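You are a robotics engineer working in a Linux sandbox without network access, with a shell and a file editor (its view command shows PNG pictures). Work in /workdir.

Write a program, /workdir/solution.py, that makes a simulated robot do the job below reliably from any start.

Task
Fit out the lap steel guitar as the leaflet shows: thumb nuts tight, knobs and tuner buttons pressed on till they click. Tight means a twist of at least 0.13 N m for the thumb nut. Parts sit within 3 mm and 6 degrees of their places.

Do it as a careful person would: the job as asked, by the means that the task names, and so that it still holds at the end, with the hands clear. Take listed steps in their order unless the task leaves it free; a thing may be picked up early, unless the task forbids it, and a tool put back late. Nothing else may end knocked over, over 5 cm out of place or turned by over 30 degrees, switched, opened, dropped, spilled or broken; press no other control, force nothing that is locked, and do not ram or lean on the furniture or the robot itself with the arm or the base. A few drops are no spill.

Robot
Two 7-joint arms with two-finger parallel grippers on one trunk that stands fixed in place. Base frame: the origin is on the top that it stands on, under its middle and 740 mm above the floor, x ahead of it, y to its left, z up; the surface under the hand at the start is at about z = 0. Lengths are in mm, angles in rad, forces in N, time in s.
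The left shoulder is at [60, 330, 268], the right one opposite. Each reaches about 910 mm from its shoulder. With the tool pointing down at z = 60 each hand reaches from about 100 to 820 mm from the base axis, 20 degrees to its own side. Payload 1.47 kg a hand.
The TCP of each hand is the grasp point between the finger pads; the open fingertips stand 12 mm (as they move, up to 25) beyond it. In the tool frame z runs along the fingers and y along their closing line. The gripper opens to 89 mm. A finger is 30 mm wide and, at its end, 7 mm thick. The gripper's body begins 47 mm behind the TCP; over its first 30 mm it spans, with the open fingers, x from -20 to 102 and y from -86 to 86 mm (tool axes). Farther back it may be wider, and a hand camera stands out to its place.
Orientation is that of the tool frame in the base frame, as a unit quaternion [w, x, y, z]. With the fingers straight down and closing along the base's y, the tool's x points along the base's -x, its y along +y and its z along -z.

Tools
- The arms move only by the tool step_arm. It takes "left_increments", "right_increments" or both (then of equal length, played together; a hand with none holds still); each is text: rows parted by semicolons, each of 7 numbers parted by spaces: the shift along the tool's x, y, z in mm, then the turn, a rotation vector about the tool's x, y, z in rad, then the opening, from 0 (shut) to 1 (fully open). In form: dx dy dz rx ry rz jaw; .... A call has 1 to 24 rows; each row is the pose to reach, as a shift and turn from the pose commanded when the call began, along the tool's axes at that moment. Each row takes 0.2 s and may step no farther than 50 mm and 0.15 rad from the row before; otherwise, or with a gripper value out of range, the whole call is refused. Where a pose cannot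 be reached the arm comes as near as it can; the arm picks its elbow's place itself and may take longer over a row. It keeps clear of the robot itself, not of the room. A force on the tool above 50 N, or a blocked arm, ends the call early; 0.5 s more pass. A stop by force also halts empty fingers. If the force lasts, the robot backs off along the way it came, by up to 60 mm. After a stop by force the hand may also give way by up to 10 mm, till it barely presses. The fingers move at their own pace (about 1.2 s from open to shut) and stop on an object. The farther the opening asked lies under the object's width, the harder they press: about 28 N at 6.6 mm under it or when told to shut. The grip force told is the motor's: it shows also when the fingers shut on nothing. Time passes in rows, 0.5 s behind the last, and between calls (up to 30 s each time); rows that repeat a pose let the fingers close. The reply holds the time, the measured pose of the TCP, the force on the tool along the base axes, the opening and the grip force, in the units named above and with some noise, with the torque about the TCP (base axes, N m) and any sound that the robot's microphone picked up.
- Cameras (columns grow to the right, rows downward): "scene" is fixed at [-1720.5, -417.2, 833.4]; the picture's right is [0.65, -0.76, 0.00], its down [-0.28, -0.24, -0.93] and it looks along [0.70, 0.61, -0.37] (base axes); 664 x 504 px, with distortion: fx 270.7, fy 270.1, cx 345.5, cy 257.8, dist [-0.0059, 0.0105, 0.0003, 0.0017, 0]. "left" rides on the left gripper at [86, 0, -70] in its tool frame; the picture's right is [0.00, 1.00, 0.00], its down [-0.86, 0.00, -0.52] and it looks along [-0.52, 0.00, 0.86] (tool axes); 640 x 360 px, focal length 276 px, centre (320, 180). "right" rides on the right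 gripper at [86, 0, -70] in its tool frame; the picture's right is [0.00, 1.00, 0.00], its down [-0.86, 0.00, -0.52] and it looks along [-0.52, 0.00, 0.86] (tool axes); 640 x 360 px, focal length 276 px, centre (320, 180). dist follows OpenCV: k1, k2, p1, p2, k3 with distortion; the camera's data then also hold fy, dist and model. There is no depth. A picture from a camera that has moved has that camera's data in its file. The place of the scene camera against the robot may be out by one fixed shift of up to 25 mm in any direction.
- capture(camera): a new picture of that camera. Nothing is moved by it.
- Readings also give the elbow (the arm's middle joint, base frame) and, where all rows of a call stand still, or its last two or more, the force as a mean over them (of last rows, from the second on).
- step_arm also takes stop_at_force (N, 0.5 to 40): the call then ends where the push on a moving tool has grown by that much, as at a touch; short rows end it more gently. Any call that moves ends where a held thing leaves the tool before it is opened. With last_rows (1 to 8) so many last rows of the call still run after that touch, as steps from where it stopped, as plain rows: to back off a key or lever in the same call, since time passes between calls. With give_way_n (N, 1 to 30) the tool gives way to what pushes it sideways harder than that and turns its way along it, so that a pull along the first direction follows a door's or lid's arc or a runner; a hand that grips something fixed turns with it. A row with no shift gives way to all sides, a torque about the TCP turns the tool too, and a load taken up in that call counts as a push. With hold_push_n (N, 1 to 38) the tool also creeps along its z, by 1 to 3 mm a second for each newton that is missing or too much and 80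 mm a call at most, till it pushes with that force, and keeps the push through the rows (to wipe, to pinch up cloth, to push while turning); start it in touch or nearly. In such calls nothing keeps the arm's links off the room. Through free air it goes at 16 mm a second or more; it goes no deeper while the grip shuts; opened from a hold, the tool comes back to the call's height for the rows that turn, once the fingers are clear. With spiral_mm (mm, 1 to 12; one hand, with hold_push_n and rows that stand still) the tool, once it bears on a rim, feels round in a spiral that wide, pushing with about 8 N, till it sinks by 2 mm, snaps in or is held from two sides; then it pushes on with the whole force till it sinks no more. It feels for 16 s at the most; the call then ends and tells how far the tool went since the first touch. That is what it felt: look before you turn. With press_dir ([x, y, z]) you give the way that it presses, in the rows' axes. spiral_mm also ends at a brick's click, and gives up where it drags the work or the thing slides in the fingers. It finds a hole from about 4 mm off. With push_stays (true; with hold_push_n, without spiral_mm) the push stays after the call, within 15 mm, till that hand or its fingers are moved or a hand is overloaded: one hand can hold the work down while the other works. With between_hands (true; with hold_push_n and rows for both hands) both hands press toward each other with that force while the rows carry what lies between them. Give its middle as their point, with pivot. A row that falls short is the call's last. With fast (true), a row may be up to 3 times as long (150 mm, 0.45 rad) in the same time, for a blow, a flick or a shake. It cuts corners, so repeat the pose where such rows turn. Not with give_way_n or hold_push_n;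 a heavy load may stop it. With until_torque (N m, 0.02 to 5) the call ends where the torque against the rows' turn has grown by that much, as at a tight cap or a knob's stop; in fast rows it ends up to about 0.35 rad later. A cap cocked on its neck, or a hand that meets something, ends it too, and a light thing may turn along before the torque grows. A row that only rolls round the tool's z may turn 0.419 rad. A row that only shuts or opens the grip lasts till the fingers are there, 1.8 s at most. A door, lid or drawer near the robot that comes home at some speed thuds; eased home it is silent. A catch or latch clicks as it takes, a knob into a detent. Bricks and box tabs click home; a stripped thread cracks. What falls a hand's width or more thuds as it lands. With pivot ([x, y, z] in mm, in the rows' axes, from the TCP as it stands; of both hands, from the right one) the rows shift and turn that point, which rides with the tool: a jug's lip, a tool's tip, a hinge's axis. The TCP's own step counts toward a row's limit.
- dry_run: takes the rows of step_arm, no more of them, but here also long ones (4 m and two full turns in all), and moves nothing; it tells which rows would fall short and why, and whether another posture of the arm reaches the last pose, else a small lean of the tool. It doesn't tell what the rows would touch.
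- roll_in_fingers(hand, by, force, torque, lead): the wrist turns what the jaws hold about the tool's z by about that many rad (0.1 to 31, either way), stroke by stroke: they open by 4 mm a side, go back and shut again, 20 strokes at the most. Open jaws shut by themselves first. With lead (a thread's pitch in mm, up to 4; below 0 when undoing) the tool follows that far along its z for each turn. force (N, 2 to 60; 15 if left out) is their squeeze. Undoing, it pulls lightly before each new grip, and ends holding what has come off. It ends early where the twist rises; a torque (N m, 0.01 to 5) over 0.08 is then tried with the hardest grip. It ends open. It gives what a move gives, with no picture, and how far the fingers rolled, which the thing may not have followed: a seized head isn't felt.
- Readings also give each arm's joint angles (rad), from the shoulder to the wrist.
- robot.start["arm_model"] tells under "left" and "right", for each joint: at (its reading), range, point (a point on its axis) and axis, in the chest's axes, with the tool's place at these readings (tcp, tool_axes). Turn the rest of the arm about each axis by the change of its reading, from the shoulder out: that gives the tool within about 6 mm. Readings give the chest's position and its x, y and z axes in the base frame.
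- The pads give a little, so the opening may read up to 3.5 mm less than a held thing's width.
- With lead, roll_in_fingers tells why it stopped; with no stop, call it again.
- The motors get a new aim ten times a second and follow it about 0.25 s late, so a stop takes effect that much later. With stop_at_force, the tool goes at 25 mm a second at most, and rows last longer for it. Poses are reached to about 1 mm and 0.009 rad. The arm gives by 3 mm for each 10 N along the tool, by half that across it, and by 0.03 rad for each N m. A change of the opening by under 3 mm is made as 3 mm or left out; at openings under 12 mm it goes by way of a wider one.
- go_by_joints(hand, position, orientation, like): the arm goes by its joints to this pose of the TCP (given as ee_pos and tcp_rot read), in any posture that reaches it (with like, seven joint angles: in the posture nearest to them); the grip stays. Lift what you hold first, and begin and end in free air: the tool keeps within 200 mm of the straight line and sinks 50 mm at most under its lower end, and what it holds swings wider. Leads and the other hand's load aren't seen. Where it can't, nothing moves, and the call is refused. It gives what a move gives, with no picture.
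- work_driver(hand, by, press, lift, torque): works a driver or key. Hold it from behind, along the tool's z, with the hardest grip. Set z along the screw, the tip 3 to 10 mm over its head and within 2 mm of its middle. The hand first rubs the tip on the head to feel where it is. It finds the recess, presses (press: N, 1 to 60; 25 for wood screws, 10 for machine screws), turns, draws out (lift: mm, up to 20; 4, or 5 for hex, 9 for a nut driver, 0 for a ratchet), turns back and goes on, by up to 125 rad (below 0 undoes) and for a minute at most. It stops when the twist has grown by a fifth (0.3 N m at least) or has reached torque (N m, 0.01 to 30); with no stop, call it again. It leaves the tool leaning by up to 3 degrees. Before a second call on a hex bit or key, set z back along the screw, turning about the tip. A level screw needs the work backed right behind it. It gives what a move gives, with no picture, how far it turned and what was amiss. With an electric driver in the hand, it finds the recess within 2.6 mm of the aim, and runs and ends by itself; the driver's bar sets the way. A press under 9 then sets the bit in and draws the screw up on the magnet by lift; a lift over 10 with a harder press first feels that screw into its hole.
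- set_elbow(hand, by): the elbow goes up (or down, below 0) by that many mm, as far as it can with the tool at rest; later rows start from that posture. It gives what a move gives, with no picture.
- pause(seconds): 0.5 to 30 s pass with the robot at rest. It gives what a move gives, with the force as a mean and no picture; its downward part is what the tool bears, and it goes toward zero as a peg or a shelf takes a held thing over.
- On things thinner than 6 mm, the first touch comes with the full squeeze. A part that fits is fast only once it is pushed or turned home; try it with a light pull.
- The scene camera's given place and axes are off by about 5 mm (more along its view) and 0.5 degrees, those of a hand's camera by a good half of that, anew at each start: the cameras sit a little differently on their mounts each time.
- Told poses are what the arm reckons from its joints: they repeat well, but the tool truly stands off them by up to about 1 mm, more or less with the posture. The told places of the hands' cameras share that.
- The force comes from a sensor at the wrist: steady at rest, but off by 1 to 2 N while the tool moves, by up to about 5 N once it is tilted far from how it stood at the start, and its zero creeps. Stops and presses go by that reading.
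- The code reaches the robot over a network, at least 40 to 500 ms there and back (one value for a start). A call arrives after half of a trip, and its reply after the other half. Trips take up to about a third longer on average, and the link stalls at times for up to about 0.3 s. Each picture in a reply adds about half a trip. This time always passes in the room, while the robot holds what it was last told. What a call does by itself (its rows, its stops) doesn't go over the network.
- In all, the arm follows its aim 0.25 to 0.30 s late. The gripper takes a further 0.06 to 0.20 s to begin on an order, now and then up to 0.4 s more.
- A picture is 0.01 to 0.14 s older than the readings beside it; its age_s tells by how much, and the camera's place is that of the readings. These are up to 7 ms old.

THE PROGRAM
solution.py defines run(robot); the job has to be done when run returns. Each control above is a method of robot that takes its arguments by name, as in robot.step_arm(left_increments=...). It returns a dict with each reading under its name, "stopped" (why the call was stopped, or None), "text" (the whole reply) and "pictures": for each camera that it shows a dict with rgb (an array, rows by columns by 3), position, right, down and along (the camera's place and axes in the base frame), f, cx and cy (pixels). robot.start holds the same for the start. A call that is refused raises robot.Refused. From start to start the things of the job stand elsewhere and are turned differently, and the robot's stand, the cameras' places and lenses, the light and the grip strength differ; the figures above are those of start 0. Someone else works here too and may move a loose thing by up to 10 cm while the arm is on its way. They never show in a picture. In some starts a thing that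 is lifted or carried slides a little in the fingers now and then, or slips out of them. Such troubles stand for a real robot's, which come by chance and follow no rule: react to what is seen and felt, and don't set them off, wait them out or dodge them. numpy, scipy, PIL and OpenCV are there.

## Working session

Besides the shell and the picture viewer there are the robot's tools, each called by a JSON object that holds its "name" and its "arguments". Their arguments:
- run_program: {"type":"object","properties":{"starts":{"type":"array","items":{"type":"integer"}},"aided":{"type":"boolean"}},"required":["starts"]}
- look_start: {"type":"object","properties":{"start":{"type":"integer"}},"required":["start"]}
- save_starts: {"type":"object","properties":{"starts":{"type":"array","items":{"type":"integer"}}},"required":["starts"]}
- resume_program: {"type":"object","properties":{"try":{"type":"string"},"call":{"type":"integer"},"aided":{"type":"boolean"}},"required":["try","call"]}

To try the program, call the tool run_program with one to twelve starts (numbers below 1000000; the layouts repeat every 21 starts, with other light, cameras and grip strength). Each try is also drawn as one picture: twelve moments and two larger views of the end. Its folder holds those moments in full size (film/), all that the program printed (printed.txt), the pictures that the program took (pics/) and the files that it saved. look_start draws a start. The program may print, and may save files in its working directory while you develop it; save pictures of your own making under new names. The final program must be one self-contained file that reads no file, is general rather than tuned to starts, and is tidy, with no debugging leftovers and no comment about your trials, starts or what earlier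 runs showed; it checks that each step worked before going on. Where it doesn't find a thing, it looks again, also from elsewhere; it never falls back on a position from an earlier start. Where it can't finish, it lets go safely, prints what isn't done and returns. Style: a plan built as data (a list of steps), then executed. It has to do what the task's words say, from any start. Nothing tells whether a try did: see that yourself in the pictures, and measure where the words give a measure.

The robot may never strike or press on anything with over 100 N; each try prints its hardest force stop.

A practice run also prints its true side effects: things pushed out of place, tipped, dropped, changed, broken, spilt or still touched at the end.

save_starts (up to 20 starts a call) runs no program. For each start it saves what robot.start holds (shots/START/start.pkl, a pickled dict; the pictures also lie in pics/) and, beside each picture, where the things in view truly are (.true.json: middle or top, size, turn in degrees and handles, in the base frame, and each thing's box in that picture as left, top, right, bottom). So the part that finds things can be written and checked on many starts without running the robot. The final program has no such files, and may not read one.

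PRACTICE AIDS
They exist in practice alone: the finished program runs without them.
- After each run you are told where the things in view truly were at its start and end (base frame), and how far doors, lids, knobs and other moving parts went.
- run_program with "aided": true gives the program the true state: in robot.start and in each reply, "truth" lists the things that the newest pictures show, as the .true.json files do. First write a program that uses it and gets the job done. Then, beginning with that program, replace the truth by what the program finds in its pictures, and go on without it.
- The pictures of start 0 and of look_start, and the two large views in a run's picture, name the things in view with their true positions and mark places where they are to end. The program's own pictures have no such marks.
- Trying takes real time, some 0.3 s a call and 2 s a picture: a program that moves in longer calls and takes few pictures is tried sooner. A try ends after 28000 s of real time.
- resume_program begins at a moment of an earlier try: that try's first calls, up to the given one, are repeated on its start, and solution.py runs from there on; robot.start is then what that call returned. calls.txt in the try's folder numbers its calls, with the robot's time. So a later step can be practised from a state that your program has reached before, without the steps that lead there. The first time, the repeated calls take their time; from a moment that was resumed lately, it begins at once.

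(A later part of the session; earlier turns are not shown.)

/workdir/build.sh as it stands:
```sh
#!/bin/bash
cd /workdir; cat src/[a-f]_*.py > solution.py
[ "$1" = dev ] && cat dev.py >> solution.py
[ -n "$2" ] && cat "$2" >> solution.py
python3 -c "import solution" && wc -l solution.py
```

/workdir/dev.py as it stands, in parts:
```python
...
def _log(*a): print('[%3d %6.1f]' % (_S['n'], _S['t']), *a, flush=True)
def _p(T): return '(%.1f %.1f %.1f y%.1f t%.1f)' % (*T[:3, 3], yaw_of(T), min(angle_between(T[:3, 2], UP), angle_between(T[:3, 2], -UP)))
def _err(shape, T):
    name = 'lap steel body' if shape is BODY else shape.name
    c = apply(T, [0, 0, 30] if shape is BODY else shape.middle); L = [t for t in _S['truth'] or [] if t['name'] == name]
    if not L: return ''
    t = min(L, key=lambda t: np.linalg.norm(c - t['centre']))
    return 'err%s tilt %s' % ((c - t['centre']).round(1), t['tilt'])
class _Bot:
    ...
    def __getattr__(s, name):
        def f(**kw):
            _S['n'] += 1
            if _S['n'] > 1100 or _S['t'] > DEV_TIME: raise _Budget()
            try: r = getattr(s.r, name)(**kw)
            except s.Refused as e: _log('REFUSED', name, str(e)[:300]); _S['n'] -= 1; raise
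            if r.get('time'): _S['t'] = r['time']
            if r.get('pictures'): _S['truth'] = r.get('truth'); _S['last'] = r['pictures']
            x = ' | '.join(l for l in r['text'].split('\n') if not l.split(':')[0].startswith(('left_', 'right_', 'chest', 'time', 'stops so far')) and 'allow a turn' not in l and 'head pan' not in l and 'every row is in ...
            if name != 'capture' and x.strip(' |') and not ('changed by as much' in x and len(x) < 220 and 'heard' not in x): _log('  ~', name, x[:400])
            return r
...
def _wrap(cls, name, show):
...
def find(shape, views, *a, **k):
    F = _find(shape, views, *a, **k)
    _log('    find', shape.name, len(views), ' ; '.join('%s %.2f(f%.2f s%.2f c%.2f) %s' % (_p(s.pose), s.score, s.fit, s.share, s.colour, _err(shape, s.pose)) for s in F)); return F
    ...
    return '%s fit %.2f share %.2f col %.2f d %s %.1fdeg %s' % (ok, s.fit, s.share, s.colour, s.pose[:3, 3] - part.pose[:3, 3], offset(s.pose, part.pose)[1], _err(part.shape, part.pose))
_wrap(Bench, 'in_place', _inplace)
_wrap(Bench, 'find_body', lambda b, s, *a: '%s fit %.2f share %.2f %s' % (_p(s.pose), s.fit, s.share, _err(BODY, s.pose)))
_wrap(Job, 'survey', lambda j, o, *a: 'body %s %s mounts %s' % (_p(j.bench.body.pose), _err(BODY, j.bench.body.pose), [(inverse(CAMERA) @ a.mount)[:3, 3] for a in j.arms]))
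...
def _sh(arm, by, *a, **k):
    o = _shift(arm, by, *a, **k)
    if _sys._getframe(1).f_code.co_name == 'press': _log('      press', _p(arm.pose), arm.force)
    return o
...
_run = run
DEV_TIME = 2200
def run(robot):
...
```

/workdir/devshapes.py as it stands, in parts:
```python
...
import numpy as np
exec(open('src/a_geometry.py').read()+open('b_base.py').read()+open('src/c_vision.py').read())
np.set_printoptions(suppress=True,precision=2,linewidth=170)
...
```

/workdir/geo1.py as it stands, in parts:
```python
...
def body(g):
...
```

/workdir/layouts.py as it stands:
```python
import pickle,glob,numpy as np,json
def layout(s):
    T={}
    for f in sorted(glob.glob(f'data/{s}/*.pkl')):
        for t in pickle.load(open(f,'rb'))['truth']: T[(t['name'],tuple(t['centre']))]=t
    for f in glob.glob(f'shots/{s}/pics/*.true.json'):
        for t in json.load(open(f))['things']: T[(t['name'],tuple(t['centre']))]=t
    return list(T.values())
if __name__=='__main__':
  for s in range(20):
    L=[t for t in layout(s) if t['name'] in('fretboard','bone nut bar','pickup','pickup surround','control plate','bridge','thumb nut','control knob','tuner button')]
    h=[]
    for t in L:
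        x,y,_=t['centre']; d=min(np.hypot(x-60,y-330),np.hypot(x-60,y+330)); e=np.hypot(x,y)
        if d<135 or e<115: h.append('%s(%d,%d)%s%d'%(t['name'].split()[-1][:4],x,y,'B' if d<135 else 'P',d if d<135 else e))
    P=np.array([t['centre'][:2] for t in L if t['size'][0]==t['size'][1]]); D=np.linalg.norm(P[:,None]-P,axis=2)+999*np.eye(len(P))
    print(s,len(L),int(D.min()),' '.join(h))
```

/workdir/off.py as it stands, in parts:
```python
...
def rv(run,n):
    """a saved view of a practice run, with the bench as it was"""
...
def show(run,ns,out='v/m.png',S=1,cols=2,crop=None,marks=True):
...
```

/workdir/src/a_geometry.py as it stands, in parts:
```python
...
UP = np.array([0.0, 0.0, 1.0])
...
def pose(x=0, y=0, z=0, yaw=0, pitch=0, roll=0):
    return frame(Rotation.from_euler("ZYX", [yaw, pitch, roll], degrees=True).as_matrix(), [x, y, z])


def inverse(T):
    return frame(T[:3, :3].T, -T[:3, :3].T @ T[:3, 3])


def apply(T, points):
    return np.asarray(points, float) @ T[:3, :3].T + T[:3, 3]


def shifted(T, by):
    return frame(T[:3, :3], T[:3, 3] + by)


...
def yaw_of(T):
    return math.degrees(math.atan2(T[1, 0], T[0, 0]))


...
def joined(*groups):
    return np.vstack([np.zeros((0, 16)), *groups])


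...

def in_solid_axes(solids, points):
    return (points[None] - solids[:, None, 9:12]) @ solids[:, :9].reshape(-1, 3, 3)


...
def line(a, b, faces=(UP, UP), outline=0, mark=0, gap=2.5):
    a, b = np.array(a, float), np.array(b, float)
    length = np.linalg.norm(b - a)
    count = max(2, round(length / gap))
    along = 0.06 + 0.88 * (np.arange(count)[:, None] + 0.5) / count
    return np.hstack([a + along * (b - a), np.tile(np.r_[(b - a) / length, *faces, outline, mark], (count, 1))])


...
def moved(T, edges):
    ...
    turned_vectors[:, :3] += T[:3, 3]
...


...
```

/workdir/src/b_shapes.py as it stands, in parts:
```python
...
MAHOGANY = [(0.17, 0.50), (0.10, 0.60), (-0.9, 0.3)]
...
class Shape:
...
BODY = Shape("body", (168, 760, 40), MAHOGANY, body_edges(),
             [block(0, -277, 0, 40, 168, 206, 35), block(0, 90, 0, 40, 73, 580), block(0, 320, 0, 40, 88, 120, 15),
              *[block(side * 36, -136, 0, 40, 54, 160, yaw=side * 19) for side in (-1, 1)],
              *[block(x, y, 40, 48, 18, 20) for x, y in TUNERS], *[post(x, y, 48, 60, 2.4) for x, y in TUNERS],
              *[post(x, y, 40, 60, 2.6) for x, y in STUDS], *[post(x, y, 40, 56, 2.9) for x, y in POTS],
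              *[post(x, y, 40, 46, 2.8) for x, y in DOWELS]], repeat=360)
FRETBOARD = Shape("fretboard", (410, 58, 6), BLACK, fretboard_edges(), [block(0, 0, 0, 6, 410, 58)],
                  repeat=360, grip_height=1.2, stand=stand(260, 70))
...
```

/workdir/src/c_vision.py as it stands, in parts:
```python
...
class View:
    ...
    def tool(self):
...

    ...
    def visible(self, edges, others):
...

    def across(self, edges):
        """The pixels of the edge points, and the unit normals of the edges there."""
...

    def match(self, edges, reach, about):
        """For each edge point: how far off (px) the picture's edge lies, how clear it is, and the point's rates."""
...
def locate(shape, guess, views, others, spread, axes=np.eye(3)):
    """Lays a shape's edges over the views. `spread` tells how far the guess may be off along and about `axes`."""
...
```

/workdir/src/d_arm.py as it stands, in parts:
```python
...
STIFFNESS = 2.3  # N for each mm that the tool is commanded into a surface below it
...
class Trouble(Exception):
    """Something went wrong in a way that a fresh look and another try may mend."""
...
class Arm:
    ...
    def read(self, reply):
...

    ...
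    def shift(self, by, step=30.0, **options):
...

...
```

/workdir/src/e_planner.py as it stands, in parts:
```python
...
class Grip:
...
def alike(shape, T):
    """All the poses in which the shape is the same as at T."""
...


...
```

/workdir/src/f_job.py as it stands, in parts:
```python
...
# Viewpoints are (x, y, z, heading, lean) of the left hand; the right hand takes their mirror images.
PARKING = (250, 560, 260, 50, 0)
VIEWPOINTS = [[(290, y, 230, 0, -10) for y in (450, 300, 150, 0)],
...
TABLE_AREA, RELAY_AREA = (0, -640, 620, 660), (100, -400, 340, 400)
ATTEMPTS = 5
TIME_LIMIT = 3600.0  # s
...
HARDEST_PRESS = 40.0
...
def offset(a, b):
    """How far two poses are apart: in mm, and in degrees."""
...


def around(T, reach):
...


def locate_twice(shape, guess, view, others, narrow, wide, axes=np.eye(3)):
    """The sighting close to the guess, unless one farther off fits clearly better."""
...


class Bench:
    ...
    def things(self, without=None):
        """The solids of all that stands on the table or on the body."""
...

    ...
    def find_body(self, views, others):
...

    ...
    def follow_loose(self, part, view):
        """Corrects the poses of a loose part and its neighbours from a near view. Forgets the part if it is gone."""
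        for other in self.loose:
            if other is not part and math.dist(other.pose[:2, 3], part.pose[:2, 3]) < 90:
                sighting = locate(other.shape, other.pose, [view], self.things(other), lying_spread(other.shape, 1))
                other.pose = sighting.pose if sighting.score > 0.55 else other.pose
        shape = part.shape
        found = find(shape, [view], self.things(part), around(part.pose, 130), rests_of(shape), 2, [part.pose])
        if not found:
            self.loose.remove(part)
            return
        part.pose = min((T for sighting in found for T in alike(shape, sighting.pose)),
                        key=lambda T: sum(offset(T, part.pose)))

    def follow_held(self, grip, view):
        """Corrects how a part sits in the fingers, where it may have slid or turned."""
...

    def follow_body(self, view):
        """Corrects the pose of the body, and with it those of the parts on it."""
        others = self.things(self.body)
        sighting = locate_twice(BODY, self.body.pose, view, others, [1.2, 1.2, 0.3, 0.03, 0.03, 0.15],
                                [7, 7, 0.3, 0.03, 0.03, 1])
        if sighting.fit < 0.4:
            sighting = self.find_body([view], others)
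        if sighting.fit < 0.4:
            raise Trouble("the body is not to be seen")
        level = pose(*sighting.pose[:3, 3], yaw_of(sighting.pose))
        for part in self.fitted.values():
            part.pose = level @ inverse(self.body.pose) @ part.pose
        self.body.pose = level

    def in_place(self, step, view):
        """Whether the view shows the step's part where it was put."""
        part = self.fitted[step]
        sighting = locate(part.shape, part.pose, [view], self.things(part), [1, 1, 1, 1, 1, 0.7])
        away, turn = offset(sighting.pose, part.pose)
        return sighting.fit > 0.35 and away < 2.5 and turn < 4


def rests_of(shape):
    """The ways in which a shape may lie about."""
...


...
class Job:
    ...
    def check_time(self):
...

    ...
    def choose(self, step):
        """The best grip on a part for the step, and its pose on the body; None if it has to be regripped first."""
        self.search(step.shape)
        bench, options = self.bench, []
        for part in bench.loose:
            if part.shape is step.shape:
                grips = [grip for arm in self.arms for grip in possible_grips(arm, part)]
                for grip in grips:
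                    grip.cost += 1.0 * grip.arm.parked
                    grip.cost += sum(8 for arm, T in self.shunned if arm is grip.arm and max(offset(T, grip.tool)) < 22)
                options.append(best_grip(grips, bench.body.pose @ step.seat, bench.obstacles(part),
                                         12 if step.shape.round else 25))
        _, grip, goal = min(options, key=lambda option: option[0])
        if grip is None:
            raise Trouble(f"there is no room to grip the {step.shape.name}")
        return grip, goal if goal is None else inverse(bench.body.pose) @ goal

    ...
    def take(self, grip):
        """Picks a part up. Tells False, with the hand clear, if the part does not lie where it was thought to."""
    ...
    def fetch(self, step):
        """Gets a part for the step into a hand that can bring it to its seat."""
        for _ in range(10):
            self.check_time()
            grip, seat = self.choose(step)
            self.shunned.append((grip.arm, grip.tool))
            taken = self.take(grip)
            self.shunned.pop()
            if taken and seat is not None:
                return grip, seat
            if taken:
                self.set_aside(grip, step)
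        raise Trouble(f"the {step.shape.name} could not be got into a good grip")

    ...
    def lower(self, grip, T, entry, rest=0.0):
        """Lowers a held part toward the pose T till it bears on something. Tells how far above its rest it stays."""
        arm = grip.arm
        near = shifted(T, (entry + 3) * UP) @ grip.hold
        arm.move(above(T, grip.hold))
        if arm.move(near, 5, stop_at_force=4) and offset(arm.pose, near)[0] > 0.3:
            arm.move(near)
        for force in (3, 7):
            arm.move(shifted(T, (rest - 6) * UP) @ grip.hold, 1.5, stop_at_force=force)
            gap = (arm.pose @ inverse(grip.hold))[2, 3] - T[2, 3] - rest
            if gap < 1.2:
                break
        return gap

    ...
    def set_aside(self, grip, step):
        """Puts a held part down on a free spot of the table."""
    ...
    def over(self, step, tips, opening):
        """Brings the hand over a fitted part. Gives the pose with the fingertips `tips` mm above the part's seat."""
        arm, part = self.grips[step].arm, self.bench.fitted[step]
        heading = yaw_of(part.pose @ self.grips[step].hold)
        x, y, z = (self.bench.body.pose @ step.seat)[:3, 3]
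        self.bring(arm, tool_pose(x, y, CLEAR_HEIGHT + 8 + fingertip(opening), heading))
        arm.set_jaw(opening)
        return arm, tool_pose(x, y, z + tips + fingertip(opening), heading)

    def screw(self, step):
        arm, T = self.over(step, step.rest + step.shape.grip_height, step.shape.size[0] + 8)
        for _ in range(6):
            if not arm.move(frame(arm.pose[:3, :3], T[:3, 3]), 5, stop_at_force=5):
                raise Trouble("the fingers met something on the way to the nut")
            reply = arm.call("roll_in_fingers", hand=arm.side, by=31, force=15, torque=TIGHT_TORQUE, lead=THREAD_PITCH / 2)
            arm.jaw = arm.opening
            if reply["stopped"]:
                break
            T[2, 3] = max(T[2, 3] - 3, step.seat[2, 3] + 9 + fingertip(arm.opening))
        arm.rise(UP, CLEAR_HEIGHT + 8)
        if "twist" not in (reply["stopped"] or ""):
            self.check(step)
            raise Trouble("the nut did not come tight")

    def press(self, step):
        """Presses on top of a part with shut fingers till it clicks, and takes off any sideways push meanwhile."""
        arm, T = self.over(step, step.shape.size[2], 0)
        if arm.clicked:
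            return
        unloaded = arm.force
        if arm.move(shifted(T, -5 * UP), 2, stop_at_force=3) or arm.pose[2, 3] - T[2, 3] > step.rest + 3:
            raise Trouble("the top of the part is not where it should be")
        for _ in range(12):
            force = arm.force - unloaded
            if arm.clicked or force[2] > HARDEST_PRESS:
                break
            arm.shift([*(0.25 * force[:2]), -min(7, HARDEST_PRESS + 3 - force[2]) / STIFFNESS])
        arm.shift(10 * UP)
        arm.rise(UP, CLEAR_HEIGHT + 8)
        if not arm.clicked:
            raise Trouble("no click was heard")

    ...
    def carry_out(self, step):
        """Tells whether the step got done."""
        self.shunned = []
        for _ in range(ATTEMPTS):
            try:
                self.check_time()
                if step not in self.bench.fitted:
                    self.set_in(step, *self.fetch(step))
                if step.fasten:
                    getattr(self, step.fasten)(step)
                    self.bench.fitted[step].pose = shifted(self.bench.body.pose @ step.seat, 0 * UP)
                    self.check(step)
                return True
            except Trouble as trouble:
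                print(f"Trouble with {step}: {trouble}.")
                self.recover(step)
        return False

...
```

View /workdir/v/m.png

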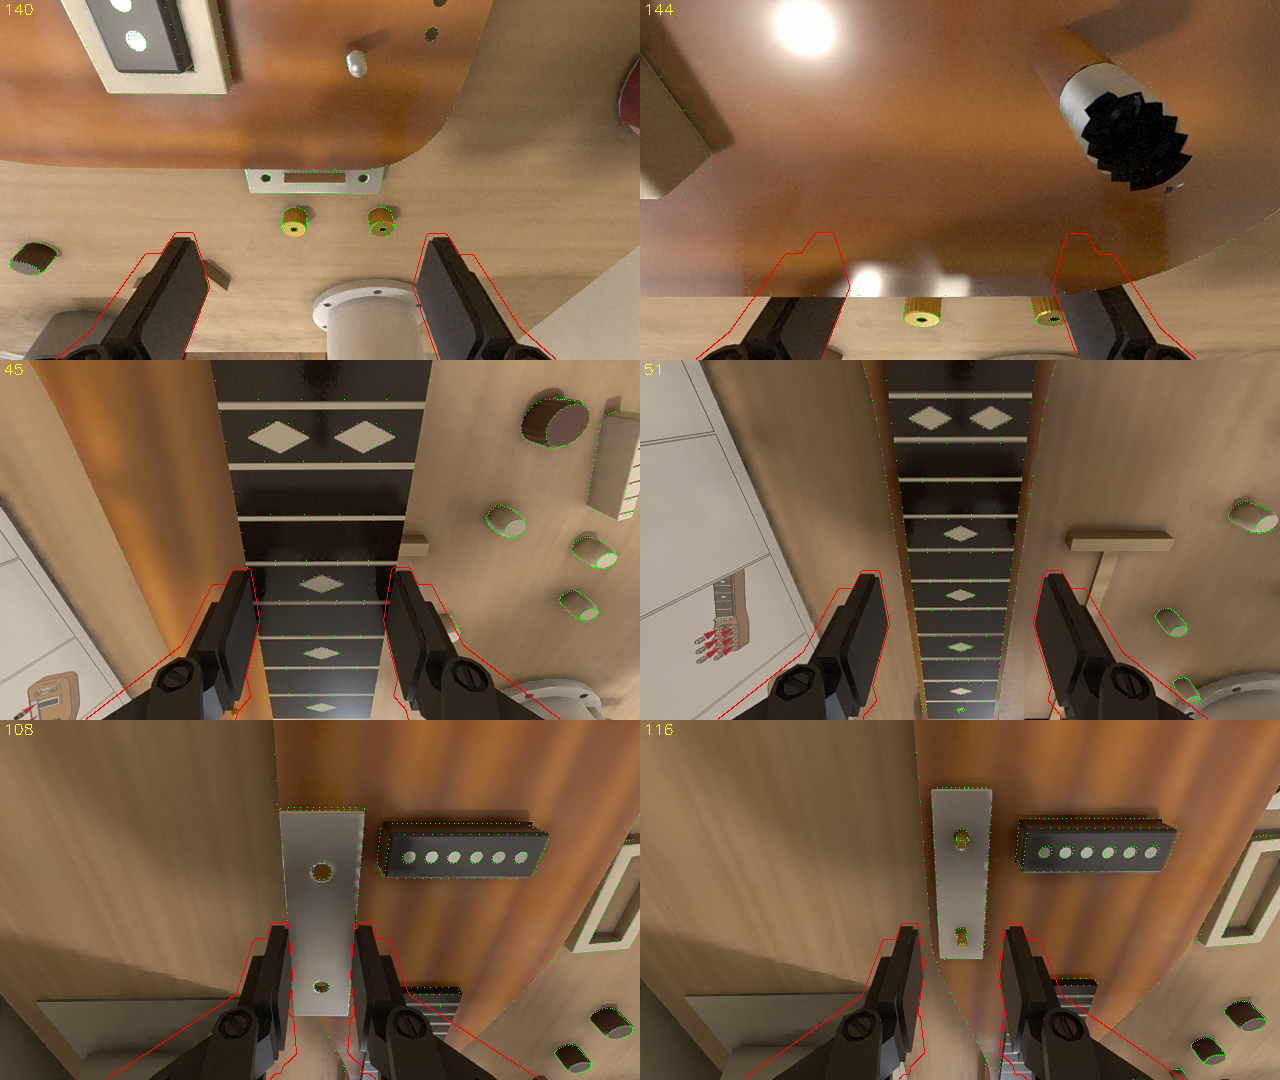

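```bash
cd /workdir; python3 - <<'E'
p='src/b_shapes.py'; s=open(p).read()
s=s.replace('''FRETBOARD = Shape(''','''# The slanted and curved stretches of the outline tell too little about the body's place along its length.
BODY_MARKS = Shape("body", BODY.size, MAHOGANY, [BODY.edges[np.abs(BODY.edges[:, 3:6]).max(1) > 0.999],
                                                 BODY.edges[(np.abs(BODY.edges[:, 3:6]).max(1) <= 0.999)
                                                            & (BODY.edges[:, 2] >= 40)]], [BODY.solids], repeat=360)
FRETBOARD = Shape(''',1)
s=s.replace('''BODY_MARKS = Shape("body", BODY.size, MAHOGANY, [BODY.edges[np.abs(BODY.edges[:, 3:6]).max(1) > 0.999],
                                                 BODY.edges[(np.abs(BODY.edges[:, 3:6]).max(1) <= 0.999)
                                                            & (BODY.edges[:, 2] >= 40)]], [BODY.solids], repeat=360)
''','''SHARP = (BODY.edges[:, 2] >= 40) | (np.abs(BODY.edges[:, 3:5]).max(1) > 0.9999)
BODY_MARKS = Shape("body", BODY.size, MAHOGANY, [BODY.edges[SHARP]], [BODY.solids], repeat=360)
''')
open(p,'w').write(s)

p='src/f_job.py'; s=open(p).read()
s=s.replace('''        found = find(shape, [view], self.things(part), around(part.pose, 130), rests_of(shape), 2, [part.pose])
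        if not found:
            self.loose.remove(part)
            return
        part.pose = min((T for sighting in found for T in alike(shape, sighting.pose)),
                        key=lambda T: sum(offset(T, part.pose)))
''','''        shape, others = part.shape, self.things(part)
        in_view = len(view.visible(moved(part.pose, shape.edges), others)) > 0.45 * shape.edges_in_view
        found = find(shape, [view], others, around(part.pose, 130), rests_of(shape), 2, [part.pose])
        poses = [T for sighting in found for T in alike(shape, sighting.pose)]
        nearest = min(poses, key=lambda T: sum(offset(T, part.pose)), default=None)
        if nearest is not None and (in_view or offset(nearest, part.pose)[0] < 15):
            part.pose = nearest
        elif in_view:
            self.loose.remove(part)
''').replace("        shape = part.shape\n        shape, others","        shape, others")
s=s.replace('''        sighting = locate_twice(BODY, self.body.pose, view, others, [1.2, 1.2, 0.3, 0.03, 0.03, 0.15],
                                [7, 7, 0.3, 0.03, 0.03, 1])
        if sighting.fit < 0.4:
            sighting = self.find_body([view], others)
        if sighting.fit < 0.4:
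            raise Trouble("the body is not to be seen")
        level =''','''        sighting = locate_twice(BODY, self.body.pose, view, others, [1.2, 1.2, 0.3, 0.03, 0.03, 0.15],
                                [7, 7, 0.3, 0.03, 0.03, 1])
        if sighting.fit < 0.4:
            sighting = self.find_body([view], others)
        if sighting.fit < 0.4:
            raise Trouble("the body is not to be seen")
        guess = self.body.pose if offset(sighting.pose, self.body.pose)[0] < 3 else sighting.pose
        sighting = locate(BODY_MARKS, guess, [view], others, [0.8, 0.8, 0.3, 0.03, 0.03, 0.1])
        level =''')
s=s.replace("return sighting.fit > 0.35 and away < 2.5 and turn < 4","return sighting.fit > 0.4 and away < 3 and turn < 5")
s=s.replace('''        for _ in range(10):
            self.check_time()
            grip, seat = self.choose(step)
            self.shunned.append((grip.arm, grip.tool))
            taken = self.take(grip)
            self.shunned.pop()
            if taken and seat is not None:
                return grip, seat
            if taken:
                self.set_aside(grip, step)
''','''        for _ in range(6):
            self.check_time()
            grip, seat = self.choose(step)
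            self.shunned.append((grip.arm, grip.tool))
            if self.take(grip):
                if seat is not None:
                    return grip, seat
                self.set_aside(grip, step)
''')
s=s.replace("ATTEMPTS = 5","ATTEMPTS = 4")
s=s.replace("grip.cost += 1.0 * grip.arm.parked","grip.cost += 2.5 * grip.arm.parked")
s=s.replace('''        for force in (3, 7):
''','''        for force in (3, 8, 13):
''').replace('''            if gap < 1.2:
                break
        return gap''','''            if gap < 1.2 or (force > 3 and gap + rest > entry - 1):
                break
        return gap''')
s=s.replace('''        unloaded = arm.force
''','''        unloaded, pushed = arm.force, np.zeros(3)
''').replace('''            arm.shift([*(0.25 * force[:2]), -min(7, HARDEST_PRESS + 3 - force[2]) / STIFFNESS])
        arm.shift(10 * UP)
''','''            push = np.r_[0.25 * force[:2], -min(7, HARDEST_PRESS + 3 - force[2]) / STIFFNESS]
            arm.shift(push)
            pushed += push
        arm.shift(5 * UP - pushed, 8)
''')
s=s.replace("shifted(self.bench.body.pose @ step.seat, 0 * UP)","self.bench.body.pose @ step.seat")
s=s.replace("PARKING = (250, 560, 260, 50, 0)","PARKING = (260, 540, 260, 40, 0)")
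open(p,'w').write(s)

s=open('dev.py').read()
s=s.replace("_wrap(Bench, 'in_place', _inplace)","_wrap(Bench, 'in_place', _inplace)\n_wrap(Bench, 'follow_body', lambda b, o, v: '%s %s' % (_p(b.body.pose), _err(BODY, b.body.pose)))")
s=s.replace("_S['n'] > 1100","_S['n'] > 800").replace("DEV_TIME = 2200","DEV_TIME = 1700")
s=s.replace("""    if _sys._getframe(1).f_code.co_name == 'press': _log('      press', _p(arm.pose), arm.force)""","""    if _sys._getframe(1).f_code.co_name == 'press' and arm.clicked and by[2] < 0: _log('      press', _p(arm.pose), arm.force)""")
open('dev.py','w').write(s)
E
./build.sh dev; python3 - <<'E'
from off import *
print(SHARP.sum(),len(SHARP))
B=pose(372,55)
for n in (45,51,62,69,81,96,108,116,130,137,989,996,1046,1052,1072):
    v=rv('021',n); b=v.b; b.body.pose=B.copy(); b.fitted={k:p for k,p in b.fitted.items()}
    if v.held: g=Grip(None,v.held,v.d['load'][1],0,0,0); b.follow_held(g,v)
    b.follow_body(v); at=np.r_[apply(inverse(B),v.tool[:3,3])[:2],40]
    s=locate(BODY_MARKS,b.body.pose,[v],b.things(b.body),[.3,.3,.3,.03,.03,.05])
    print(n,v.arm.side,apply(b.body.pose,at)-apply(B,at),'%.2f fit %.2f share %.2f'%(yaw_of(b.body.pose),s.fit,s.share))
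E
```

```text
1585 solution.py
1430 1586
45 left [ 0.01 -0.07  0.  ] 0.05 fit 0.91 share 0.09
51 left [ 0.15 -0.56 -0.41] -0.05 fit 0.85 share 0.34
62 left [ 0.01 -0.06 -0.04] 0.01 fit 0.76 share 1.57
69 left [-0.23  0.    0.04] 0.01 fit 0.72 share 1.80
81 right [ 0.38  0.03 -0.09] -0.00 fit 0.88 share 0.90
96 right [0.33 0.01 0.  ] -0.05 fit 0.90 share 0.85
108 left [-0.29 -1.21  0.2 ] -0.02 fit 0.72 share 0.32
116 left [-0.19 -0.58 -0.  ] -0.01 fit 0.70 share 0.42
130 right [ 0.46 -0.12 -0.1 ] -0.00 fit 0.79 share 0.94
137 right [ 0.33 -0.32 -0.01] -0.01 fit 0.86 share 0.81
989 right [ 0.05 -0.37 -0.  ] -0.01 fit 0.78 share 0.57
996 right [ 0.31 -0.31  0.06] -0.02 fit 0.77 share 0.46
1046 left [ 0.28 -0.32 -0.04] 0.10 fit 0.75 share 1.34
1052 left [-0.03 -0.17 -0.15] -0.04 fit 0.79 share 1.30
1072 left [-0.17 -0.26 -0.1 ] -0.02 fit 0.82 share 1.15
```

```bash
cd /workdir; python3 - <<'E'
from off import *
B=pose(372,55); ims=[]
for n in (108,51):
    v=rv('021',n); b=v.b; b.body.pose=B.copy()
    e=v.visible(moved(B,BODY_MARKS.edges),b.things(b.body)); miss,clear,rates=v.match(e,2,B[:3,3])
    px,nr=v.across(e); S=2
    im=cv2.resize(v.d['pic']['rgb'][:,:,::-1],None,fx=S,fy=S,interpolation=cv2.INTER_CUBIC); im=(255*(im/255)**.6).astype('u1')
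    for p,q,m,c in zip(px,nr,miss,clear):
        cv2.circle(im,tuple(np.int32((p+.5)*S)),1,(0,255,0),-1); cv2.line(im,tuple(np.int32((p+.5)*S)),tuple(np.int32((p+.5+q*m*6)*S)),(0,0,255) if c>.4 else (255,100,0),1)
    ims.append(im[:,400:1150])
    L=apply(inverse(B),e[:,:3])
    for l,m,c,r in zip(L,miss,clear,rates):
        if abs(r[1])>.3 and n==108: print(l.round(0),'%.2f %.2f dy %.2f'%(m,c,m/r[1]),end=' | ')
cv2.imwrite('v/m.png',np.hstack(ims))
E
```

```text
[ -30. -284.   40.] -1.72 0.54 dy 0.81 | [ -28. -284.   40.] 0.33 0.33 dy -0.16 | [ -26. -284.   40.] 0.11 0.35 dy -0.05 | [ -23. -284.   40.] -0.01 0.29 dy 0.00 | [ -21. -284.   40.] 1.11 0.32 dy -0.53 | [ -19. -284.   40.] 0.01 0.25 dy -0.01 | [ -17. -284.   40.] 1.05 0.49 dy -0.49 | [ -14. -284.   40.] 1.16 0.33 dy -0.55 | [ -12. -284.   40.] 0.11 0.25 dy -0.05 | [ -10. -284.   40.] 0.16 0.42 dy -0.08 | [  -8. -284.   40.] 0.06 0.42 dy -0.03 | [  -6. -284.   40.] 0.14 0.33 dy -0.07 | [  -3. -284.   40.] -1.51 0.49 dy 0.72 | [  -1. -284.   40.] 0.21 0.46 dy -0.10 | [   1. -284.   40.] 0.10 0.53 dy -0.05 | [   3. -284.   40.] 0.10 0.25 dy -0.05 | [   6. -284.   40.] 0.06 0.26 dy -0.03 | [   8. -284.   40.] -0.02 0.34 dy 0.01 | [  10. -284.   40.] 1.05 0.41 dy -0.50 | [  12. -284.   40.] 1.00 0.44 dy -0.47 | [  14. -284.   40.] -0.23 0.29 dy 0.11 | [  17. -284.   40.] 0.97 0.16 dy -0.46 | [  19. -284.   40.] -0.11 0.39 dy 0.05 | [  21. -284.   40.] 0.09 0.20 dy -0.04 | [  23. -284.   40.] 0.01 0.29 dy -0.00 | [  26. -284.   40.] 0.14 0.33 dy -0.07 | [  28. -284.   40.] 0.09 0.31 dy -0.04 | [  30. -284.   40.] -1.73 0.29 dy 0.82 | 
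```

View /workdir/v/m.png

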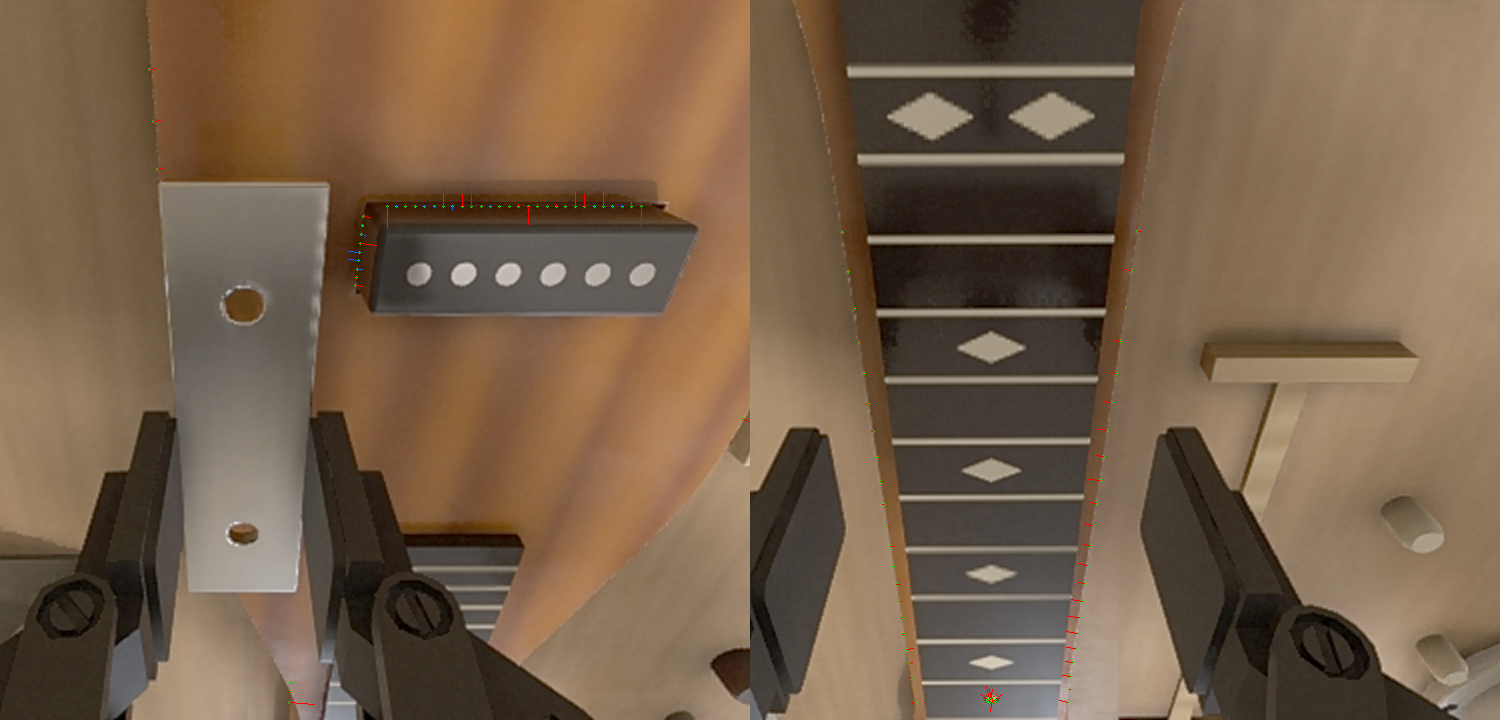

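```bash
cd /workdir; python3 - <<'E'
p='src/a_geometry.py'; s=open(p).read()
s=s.replace('''def in_solid_axes(''','''def swollen(solids, by):
    return solids + np.r_[np.zeros(12), [by] * 4]


def in_solid_axes(''')
open(p,'w').write(s)
p='src/f_job.py'; s=open(p).read()
s=s.replace('''        sighting = locate(BODY_MARKS, guess, [view], others, [0.8''','''        others = joined(others, *[swollen(part.solids, 3) for part in self.fitted.values()])
        sighting = locate(BODY_MARKS, guess, [view], others, [0.8''')
open(p,'w').write(s)
E
./build.sh dev; python3 - <<'E'
from off import *
B=pose(372,55)
for n in (45,51,62,69,81,96,108,116,130,137,989,996,1018,1046,1052,1072):
    v=rv('021',n); b=v.b; b.body.pose=B.copy(); b.fitted={k:p for k,p in b.fitted.items()}
    if v.held: g=Grip(None,v.held,v.d['load'][1],0,0,0); b.follow_held(g,v)
    b.follow_body(v); at=np.r_[apply(inverse(B),v.tool[:3,3])[:2],40]
    print(n,v.arm.side,apply(b.body.pose,at)-apply(B,at),'%.2f'%(yaw_of(b.body.pose)))
E
```

```text
1590 solution.py
45 left [ 0.01 -0.07  0.  ] 0.05
51 left [ 0.15 -0.07 -0.27] -0.00
62 left [ 0.05 -0.11 -0.03] 0.02
69 left [-0.24  0.19 -0.01] 0.01
81 right [ 0.4   0.06 -0.04] -0.01
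96 right [0.32 0.04 0.05] -0.05
108 left [-0.26 -0.03  0.22] -0.03
116 left [-0.2  -0.73  0.02] -0.02
130 right [ 0.45 -0.13 -0.05] -0.00
137 right [ 0.34 -0.3   0.03] -0.01
989 right [ 0.05 -0.33  0.04] 0.00
996 right [ 0.26 -0.35  0.07] -0.00
1018 right [-0.02 -0.42 -0.08] -0.02
1046 left [ 0.35 -0.29  0.14] 0.10
1052 left [ 0.09 -0.2   0.02] -0.05
1072 left [-0.16 -0.24 -0.  ] -0.03
```

{"name": "run_program", "arguments": {"starts": [1,2], "aided": true}}

```text
start 1: the program ran to its end; ended at 1232 s after 677 calls; force stops 0; side effects: none; picture: runs/022_start1/film.png
truly, at the start (base frame, mm): fretboard middle [260.0, 235.0, 15.0], turned -90.0 degrees; pickup middle [235.0, -42.0, 15.0], turned -5.0 degrees; pickup surround middle [205.0, -149.0, 5.0], turned 23.0 degrees; control plate middle [109.0, -76.0, 14.0], turned -96.0 degrees; lap steel body middle [372.0, 55.0, 30.0], turned -90.0 degrees; long batten rest middle [260.0, 235.0, 6.0], turned -90.0 degrees; leaflet middle [598.0, 87.0, 133.0], turned -94.0 degrees; packet of strings middle [330.0, 570.0, 9.0], turned -82.0 degrees; tin of wax middle [330.0, -470.0, 16.0], turned -90.0 degrees
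truly, at the end (base frame, mm): fretboard middle [292.0, 99.0, 24.0], turned -94.0 degrees; bone nut bar middle [372.0, 301.0, 44.0], turned 90.0 degrees; pickup middle [371.0, -217.0, 41.0], turned -90.0 degrees; pickup surround middle [371.0, -218.0, 45.0], turned -90.0 degrees; control plate middle [436.0, -192.0, 42.0], turned 90.0 degrees; bridge middle [371.0, -281.0, 48.0], turned 90.0 degrees; thumb nut middle [401.0, -282.0, 59.0], turned -172.0 degrees; thumb nut middle [341.0, -282.0, 59.0], turned -52.0 degrees; control knob middle [436.0, -162.0, 54.0], turned -113.0 degrees; control knob middle [435.0, -222.0, 54.0], turned -175.0 degrees; tuner button middle [344.0, 376.0, 59.0], turned -109.0 degrees; tuner button middle [344.0, 340.0, 59.0], turned -57.0 degrees; tuner button middle [400.0, 376.0, 59.0], turned 73.0 degrees; tuner button middle [344.0, 412.0, 59.0], turned 21.0 degrees; tuner button middle [400.0, 412.0, 59.0], turned -42.0 degrees; tuner button middle [400.0, 340.0, 59.0], turned 5.0 degrees
eg err[ 0.1  0.6 -1. ] tilt 0 
[632 1174.9]   carry_out the tuner button at (-28, 321) on the body True  ======== real 1417 s (cpu 2.7)
[632 1174.9]   choose left tuner button at (163.0 374.0 -0.0 y0.0 t0.0) tool (172.1 379.3 30.6 y30.0 t25.0) lean 25 w 16 open 32 RELAY 
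[635 1178.4]     find tuner button 1 (162.8 374.1 0.0 y-0.0 t0.0) 0.87(f0.87 s0.93 c0.90) err[-0.2  0.1 -0.5] tilt 0
[639 1184.0]     find tuner button 1 (163.0 373.7 -0.0 y-0.0 t0.0) 0.63(f0.85 s0.90 c0.24) err[-0.  -0.3 -0.5] tilt 0
[641 1187.4]   take True opening 15.6 
[642 1187.4]     see tuner button fit 0.85 share 0.65 d [ 0.08  0.06 -0.03] [ 0.02  0.27 -0.03] err[ 0.8  0.4 -0.4] tilt 0
[647 1197.4]   lower gap 0.03 at (175.0 100.0 0.0 y-90.0 t0.0) off [-0.25 -0.34] F [ 0.4 -0.5  0.9] 
[649 1200.2]   choose left tuner button at (174.7 99.7 0.0 y-90.0 t0.0) tool (174.7 99.7 33.0 y-60.0 t0.0) lean 0 w 16 open 32  
[652 1203.1]     find tuner button 1 (174.7 99.6 0.0 y-0.0 t0.0) 0.83(f0.83 s1.00 c0.82) err[-0.3 -0.4 -0.5] tilt 0
[656 1207.8]     find tuner button 1 (174.4 99.5 0.0 y-90.0 t0.0) 0.74(f0.74 s0.95 c0.82) err[-0.6 -0.5 -0.5] tilt 0
[658 1210.9]   take True opening 15.6 
[660 1213.0]     see tuner button fit 0.79 share 0.69 d [-0.04  0.18 -0.05] [ 0.08  0.45 -0.  ] err[ 0.5  0.2 -0.3] tilt 0
[660 1213.0]     see body fit 0.82 share 1.23 d [-0.1   0.24 -0.06] [ 0.   -0.    0.01] err[-0.2  0.8 -0.5] tilt 0
[660 1213.0]   follow_body (371.8 55.9 -0.3 y-0.0 t0.0) err[-0.2  0.9 -0.3] tilt 0 
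[664 1218.7]   lower gap 0.79 at (344.0 340.9 48.7 y30.0 t0.0) off [ 0.18 -0.25] F [ 1.  -1.2  0.2] 
[667 1220.9]     see body fit 0.81 share 1.16 d [ 0.14 -0.54 -0.1 ] [-0. -0. -0.] err[-0.1  0.4 -0.4] tilt 0
[667 1220.9]   follow_body (371.9 55.5 -0.2 y-0.0 t0.0) err[-0.1  0.5 -0.2] tilt 0 
[667 1220.9]   in_place True fit 0.89 share 0.96 col 1.00 d [-0.03  0.58  0.41] 0.4deg err[ 0.1 -0.5 -0.5] tilt 0 
[673 1228.0]   ~ step_arm heard: snap
[673 1228.0]       press (344.6 339.6 92.5 y59.9 t0.6) [-5.6  1.  18.9]
[676 1229.8]     see body fit 0.80 share 1.16 d [ 0.33  0.01 -0.03] [ 0. -0. -0.] err[ 0.2  0.5 -0.3] tilt 0
[676 1229.8]   follow_body (372.2 55.6 -0.1 y-0.0 t0.0) err[ 0.2  0.6 -0.1] tilt 0 
[676 1229.8]   in_place True fit 0.79 share 0.49 col 0.95 d [0.12 0.21 0.47] 0.2deg err[ 0.4  0.6 -0.6] tilt 0 
[676 1229.8]   carry_out the tuner button at (-28, 285) on the body True  ======== real 1486 s (cpu 2.3)
Not done: the fretboard at (0, 32) on the body.
[677 1232.1] end; real 1487 s

start 2: the program ran to its end; ended at 1123 s after 556 calls; force stops 0; side effects: none; picture: runs/022_start2/film.png
truly, at the start (base frame, mm): fretboard middle [260.0, 235.0, 15.0], turned -90.0 degrees; bone nut bar middle [135.0, 10.0, 12.0], turned -9.0 degrees; pickup middle [229.0, -23.0, 15.0], turned -6.0 degrees; pickup surround middle [236.0, -124.0, 5.0], turned 6.0 degrees; control plate middle [151.0, -168.0, 14.0], turned -107.0 degrees; bridge middle [230.0, -289.0, 9.0], turned -9.0 degrees; control knob middle [159.0, 73.0, 9.0], turned -73.0 degrees; control knob middle [149.0, -62.0, 9.0], turned -76.0 degrees; lap steel body middle [372.0, 55.0, 30.0], turned -90.0 degrees; leaflet middle [582.0, 50.0, 133.0], turned -87.0 degrees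; tin of wax middle [330.0, -470.0, 16.0], turned -90.0 degrees
truly, at the end (base frame, mm): fretboard middle [372.0, 88.0, 43.0], turned -90.0 degrees; bone nut bar middle [373.0, 300.0, 44.0], turned -90.0 degrees; pickup middle [372.0, -218.0, 41.0], turned -90.0 degrees; pickup surround middle [371.0, -219.0, 45.0], turned -90.0 degrees; control plate middle [436.0, -193.0, 42.0], turned -90.0 degrees; bridge middle [371.0, -282.0, 48.0], turned -90.0 degrees; thumb nut middle [341.0, -282.0, 59.0], turned -80.0 degrees; thumb nut middle [401.0, -282.0, 59.0], turned -36.0 degrees; control knob middle [436.0, -162.0, 54.0], turned -118.0 degrees; control knob middle [435.0, -222.0, 54.0], turned 178.0 degrees; tuner button middle [400.0, 340.0, 59.0], turned -86.0 degrees; tuner button middle [344.0, 376.0, 59.0], turned -20.0 degrees; tuner button middle [344.0, 340.0, 59.0], turned 44.0 degrees; tuner button middle [344.0, 412.0, 59.0], turned 1.0 degrees; tuner button middle [400.0, 376.0, 59.0], turned 44.0 degrees; tuner button middle [400.0, 412.0, 59.0], turned 38.0 degrees
[ 0.21  0.15 -0.13] [-0.   -0.   -0.05] 
[511 1058.8]   follow_body (372.1 54.8 -0.1 y-0.1 t0.0)  
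[511 1058.8]   in_place True fit 0.66 share 0.43 col 1.00 d [0.03 0.57 1.04] 0.5deg err[ 0.7 -0.2 -0.6] tilt 0 
[511 1058.8]   carry_out the tuner button at (-28, 321) on the body True  ======== real 1217 s (cpu 2.6)
[511 1058.8]   choose left tuner button at (56.8 221.2 -0.0 y0.0 t0.0) tool (59.5 211.0 30.6 y-75.0 t25.0) lean 25 w 16 open 32 RELAY 
[514 1063.6]     find tuner button 1 (56.7 221.6 0.0 y0.0 t0.0) 0.76(f0.76 s0.93 c0.80) err[ 0.7 -1.4 -0.5] tilt 0
[518 1069.8]     find tuner button 1 (56.6 222.2 -0.0 y-0.0 t0.0) 0.69(f0.75 s0.90 c0.42) err[ 0.6 -0.8 -0.5] tilt 0
[520 1073.6]   take True opening 15.6 
[521 1073.6]     see tuner button fit 0.80 share 0.66 d [-0.15 -0.06  0.15] [-0.07  0.05  0.07] err[-0.2 -0.5 -0.6] tilt 0
[526 1083.3]   lower gap 0.02 at (150.0 100.0 0.0 y0.0 t0.0) off [0.39 0.43] F [-0.7 -0.6  0.4] 
[528 1086.6]   choose left tuner button at (150.4 100.4 0.0 y0.2 t0.0) tool (150.4 100.4 33.0 y-74.8 t0.0) lean 0 w 16 open 32  
[531 1089.6]     find tuner button 1 (150.4 99.3 0.0 y0.2 t0.0) 0.77(f0.77 s1.01 c0.95) err[ 0.4 -0.7 -0.5] tilt 0
[535 1094.8]     find tuner button 1 (150.6 99.3 -0.0 y0.2 t0.0) 0.58(f0.58 s0.94 c0.80) err[ 0.6 -0.7 -0.5] tilt 0
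[537 1098.2]   take True opening 15.6 
[539 1100.5]     see tuner button fit 0.84 share 0.70 d [-0.65 -0.28  0.1 ] [ 0.05  0.79 -0.  ] err[-0.2  0.2 -0.5] tilt 0
[539 1100.5]     see body fit 0.78 share 1.13 d [-0.23 -0.05  0.1 ] [ 0.   -0.   -0.01] 
[539 1100.5]   follow_body (371.9 54.7 0.2 y-0.1 t0.0)  
[543 1107.1]   lower gap -0.15 at (344.4 339.8 49.2 y134.9 t0.0) off [ 0.32 -0.2 ] F [-0.9 -0.5  0.4] 
[546 1109.6]     see body fit 0.78 share 1.01 d [ 0.09  0.24 -0.22] [-0.01 -0.   -0.01] 
[546 1109.6]   follow_body (372.0 55.0 0.2 y-0.1 t0.0)  
[546 1109.6]   in_place True fit 0.81 share 0.96 col 0.99 d [0.47 0.54 0.9 ] 0.8deg err[-0.5  0.  -0.1] tilt 0 
[552 1118.1]   ~ step_arm heard: snap
[552 1118.1]       press (345.0 340.3 92.4 y59.9 t0.1) [-5.6 -0.1 17.6]
[555 1120.2]     see body fit 0.77 share 1.04 d [-0.04  0.04 -0.31] [-0.01 -0.   -0.01] 
[555 1120.2]   follow_body (372.0 55.0 0.1 y-0.1 t0.0)  
[555 1120.2]   in_place True fit 0.75 share 0.48 col 0.95 d [0.13 0.6  1.01] 0.3deg err[ 0.5  0.  -0.4] tilt 0 
[555 1120.2]   carry_out the tuner button at (-28, 285) on the body True  ======== real 1297 s (cpu 2.2)
The guitar is fitted out.
[556 1122.8] end; real 1299 s
```

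```bash
cd /workdir; cat > brief.sh <<'E'
#!/bin/bash
# the notable lines of a run
grep -E "Trouble|Not done|HIGH|  ! |  ~ |REFUSED|take False|in_place False|start_thread|BUDGET|survey|fitted out|end;|  go |Error|error|find [a-z ]+ [0-9]+ *$" "$1"/printed.txt | grep -v "heard: snap$" | cut -c1-${2:-220}
E
chmod +x brief.sh; ./brief.sh runs/022_start2; echo; awk '/carry_out the fretboard/{print; exit} {print}' runs/022_start1/printed.txt | tail -n +13 | cut -c1-220 | head -70
```

```text
[ 34   54.5]   survey body (372.2 55.0 0.0 y-0.1 t0.0)  mounts [array([0.48, 2.54, 2.15]), array([-0.87, -1.64,  1.55])] (cpu 25.7)
[ 80  150.0]   take False opening 38.1 
[153  264.8]   lower gap 9.52 at (371.9 -282.5 40.1 y-0.1 t0.0) off [0.43 0.01] F [0.2 0.  0.1]  <<<<< HIGH 
[162  276.8]   lower gap 9.11 at (371.8 -282.4 40.1 y-0.1 t0.0) off [-0.15  0.03] F [-0.2 -0.2  0.2]  <<<<< HIGH 
[163  282.1]   ~ step_arm the right tool went since the first touch: [-2.0, -0.4, -10.3] | stopped in row 2 (right hand): it sank and bears again, or is held from two sides; the commanded pose is now the measured one
[184  314.4]   start_thread True bottom 56.6 F [ 2.8 -2.9  0.4] 
[191  386.0]   ~ roll_in_fingers fingers rolled: 18.85 | strokes: 7
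[193  447.1]   ~ roll_in_fingers fingers rolled: 15.708 | strokes: 6
[195  470.7]   ~ roll_in_fingers fingers rolled: 0.768 | strokes: 2 | stopped: the twist at the wrist rose to the torque asked for
[232  527.7]   start_thread True bottom 56.5 F [0.4 0.6 0. ] 
[238  598.1]   ~ roll_in_fingers fingers rolled: 18.675 | strokes: 7
[240  659.2]   ~ roll_in_fingers fingers rolled: 15.708 | strokes: 6
[242  683.0]   ~ roll_in_fingers fingers rolled: 1.1 | strokes: 3 | stopped: the twist at the wrist rose to the torque asked for
[245  687.4]   go right (158.5 72.6 100.0 y75.0 t0.0) wanted [1.33 0.02 0.   2.42 0.   0.7  0.02] got [ 1.07  0.02  0.27  2.42 -0.01  0.7   0.03] (158.0 72.9 100.4 y75.2 t0.1) 
The guitar is fitted out.
[556 1122.8] end; real 1299 s

[ 34   45.8]   survey body (372.2 55.1 -0.0 y-0.0 t0.0) err[ 0.2  0.1 -0. ] tilt 0 mounts [array([ 2.01, -0.24, -3.66]), array([ 1.75,  1.22, -1.93])] (cpu 26.2)
[ 34   45.8]   choose left fretboard at (260.1 234.8 12.0 y90.0 t0.0) tool (260.1 234.8 34.4 y-90.0 t0.0) lean 0 w 58 open 74  
[ 37   73.0]     find fretboard 1 (259.7 234.5 12.0 y90.0 t0.0) 0.89(f0.89 s1.05 c0.53) err[-0.3 -0.5 -0. ] tilt 0
[ 41   78.6]     find fretboard 1 (259.7 234.3 11.9 y90.0 t0.0) 0.77(f0.80 s0.69 c0.47) err[-0.3 -0.7 -0.1] tilt 0
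[ 43   83.5]   take True opening 58.1 (cpu 3.0)
[ 44   85.0]   ~ go_by_joints stopped (left hand): the held thing left the tool; the commanded pose is now the measured one
[ 44   85.0]   ! go a move was stopped: stopped (left hand): the held thing left the tool; the commanded pose is now the measured one
Trouble with the fretboard at (0, 32) on the body: a move was stopped: stopped (left hand): the held thing left the tool; the commanded pose is now the measured one.
[ 52   92.3]     find fretboard 4 
[ 61  107.3]     find fretboard 4 
[ 69  121.2]     find fretboard 4 
[ 78  135.1]     find fretboard 4 
[ 84  147.0]     find fretboard 3 
[ 91  159.5]     find fretboard 3 
[ 91  159.5]   ! choose no fretboard was found
Trouble with the fretboard at (0, 32) on the body: no fretboard was found.
[ 99  169.9]     find fretboard 4 
[108  184.1]     find fretboard 4 
[116  199.4]     find fretboard 4 
[125  215.2]     find fretboard 4 
[131  225.0]     find fretboard 3 
[138  237.6]     find fretboard 3 
[138  237.6]   ! choose no fretboard was found
Trouble with the fretboard at (0, 32) on the body: no fretboard was found.
[146  250.4]     find fretboard 4 
[155  266.0]     find fretboard 4 
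[163  280.1]     find fretboard 4 
[172  294.8]     find fretboard 4 
[178  307.0]     find fretboard 3 
[185  318.3]     find fretboard 3 
[185  318.3]   ! choose no fretboard was found
Trouble with the fretboard at (0, 32) on the body: no fretboard was found.
[185  318.3]   carry_out the fretboard at (0, 32) on the body False  ======== real 373 s (cpu 80.6)
```

```bash
cd /workdir; ./brief.sh runs/022_start1 | tail -n +26; python3 -c "
from off import *
show('022_start1',[48,50,52,59],marks=False)
print([t for t in rv('022_start1',50).d['truth'] if t['name'] in('fretboard','long batten rest')])"
```

```text
[178  307.0]     find fretboard 3 
[185  318.3]     find fretboard 3 
[185  318.3]   ! choose no fretboard was found
Trouble with the fretboard at (0, 32) on the body: no fretboard was found.
[295  471.6]   start_thread True bottom 56.5 F [-1.2 -0.5 -0.1] 
[301  541.3]   ~ roll_in_fingers fingers rolled: 19.199 | strokes: 7
[303  601.4]   ~ roll_in_fingers fingers rolled: 15.708 | strokes: 6
[305  622.4]   ~ roll_in_fingers fingers rolled: 0.192 | strokes: 2 | stopped: the twist at the wrist rose to the torque asked for
[340  668.8]   start_thread True bottom 56.2 F [ 2.8  2.1 -0.2] 
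[346  738.1]   ~ roll_in_fingers fingers rolled: 18.675 | strokes: 7
[348  799.0]   ~ roll_in_fingers fingers rolled: 15.708 | strokes: 6
[350  822.3]   ~ roll_in_fingers fingers rolled: 1.1 | strokes: 3 | stopped: the twist at the wrist rose to the torque asked for
Not done: the fretboard at (0, 32) on the body.
[677 1232.1] end; real 1487 s
[{'name': 'fretboard', 'centre': [294.0, 100.0, 26.0], 'size': [410.0, 58.0, 6.0], 'yaw': -90.0, 'tilt': 14, 'foot_top_z': [0.0, 51.0]}, {'name': 'long batten rest', 'centre': [260.0, 235.0, 6.0], 'size': [270.0, 70.0, 12.0], 'yaw': -90.0, 'tilt': 0, 'foot_top_z': [0.0, 12.0]}]
```

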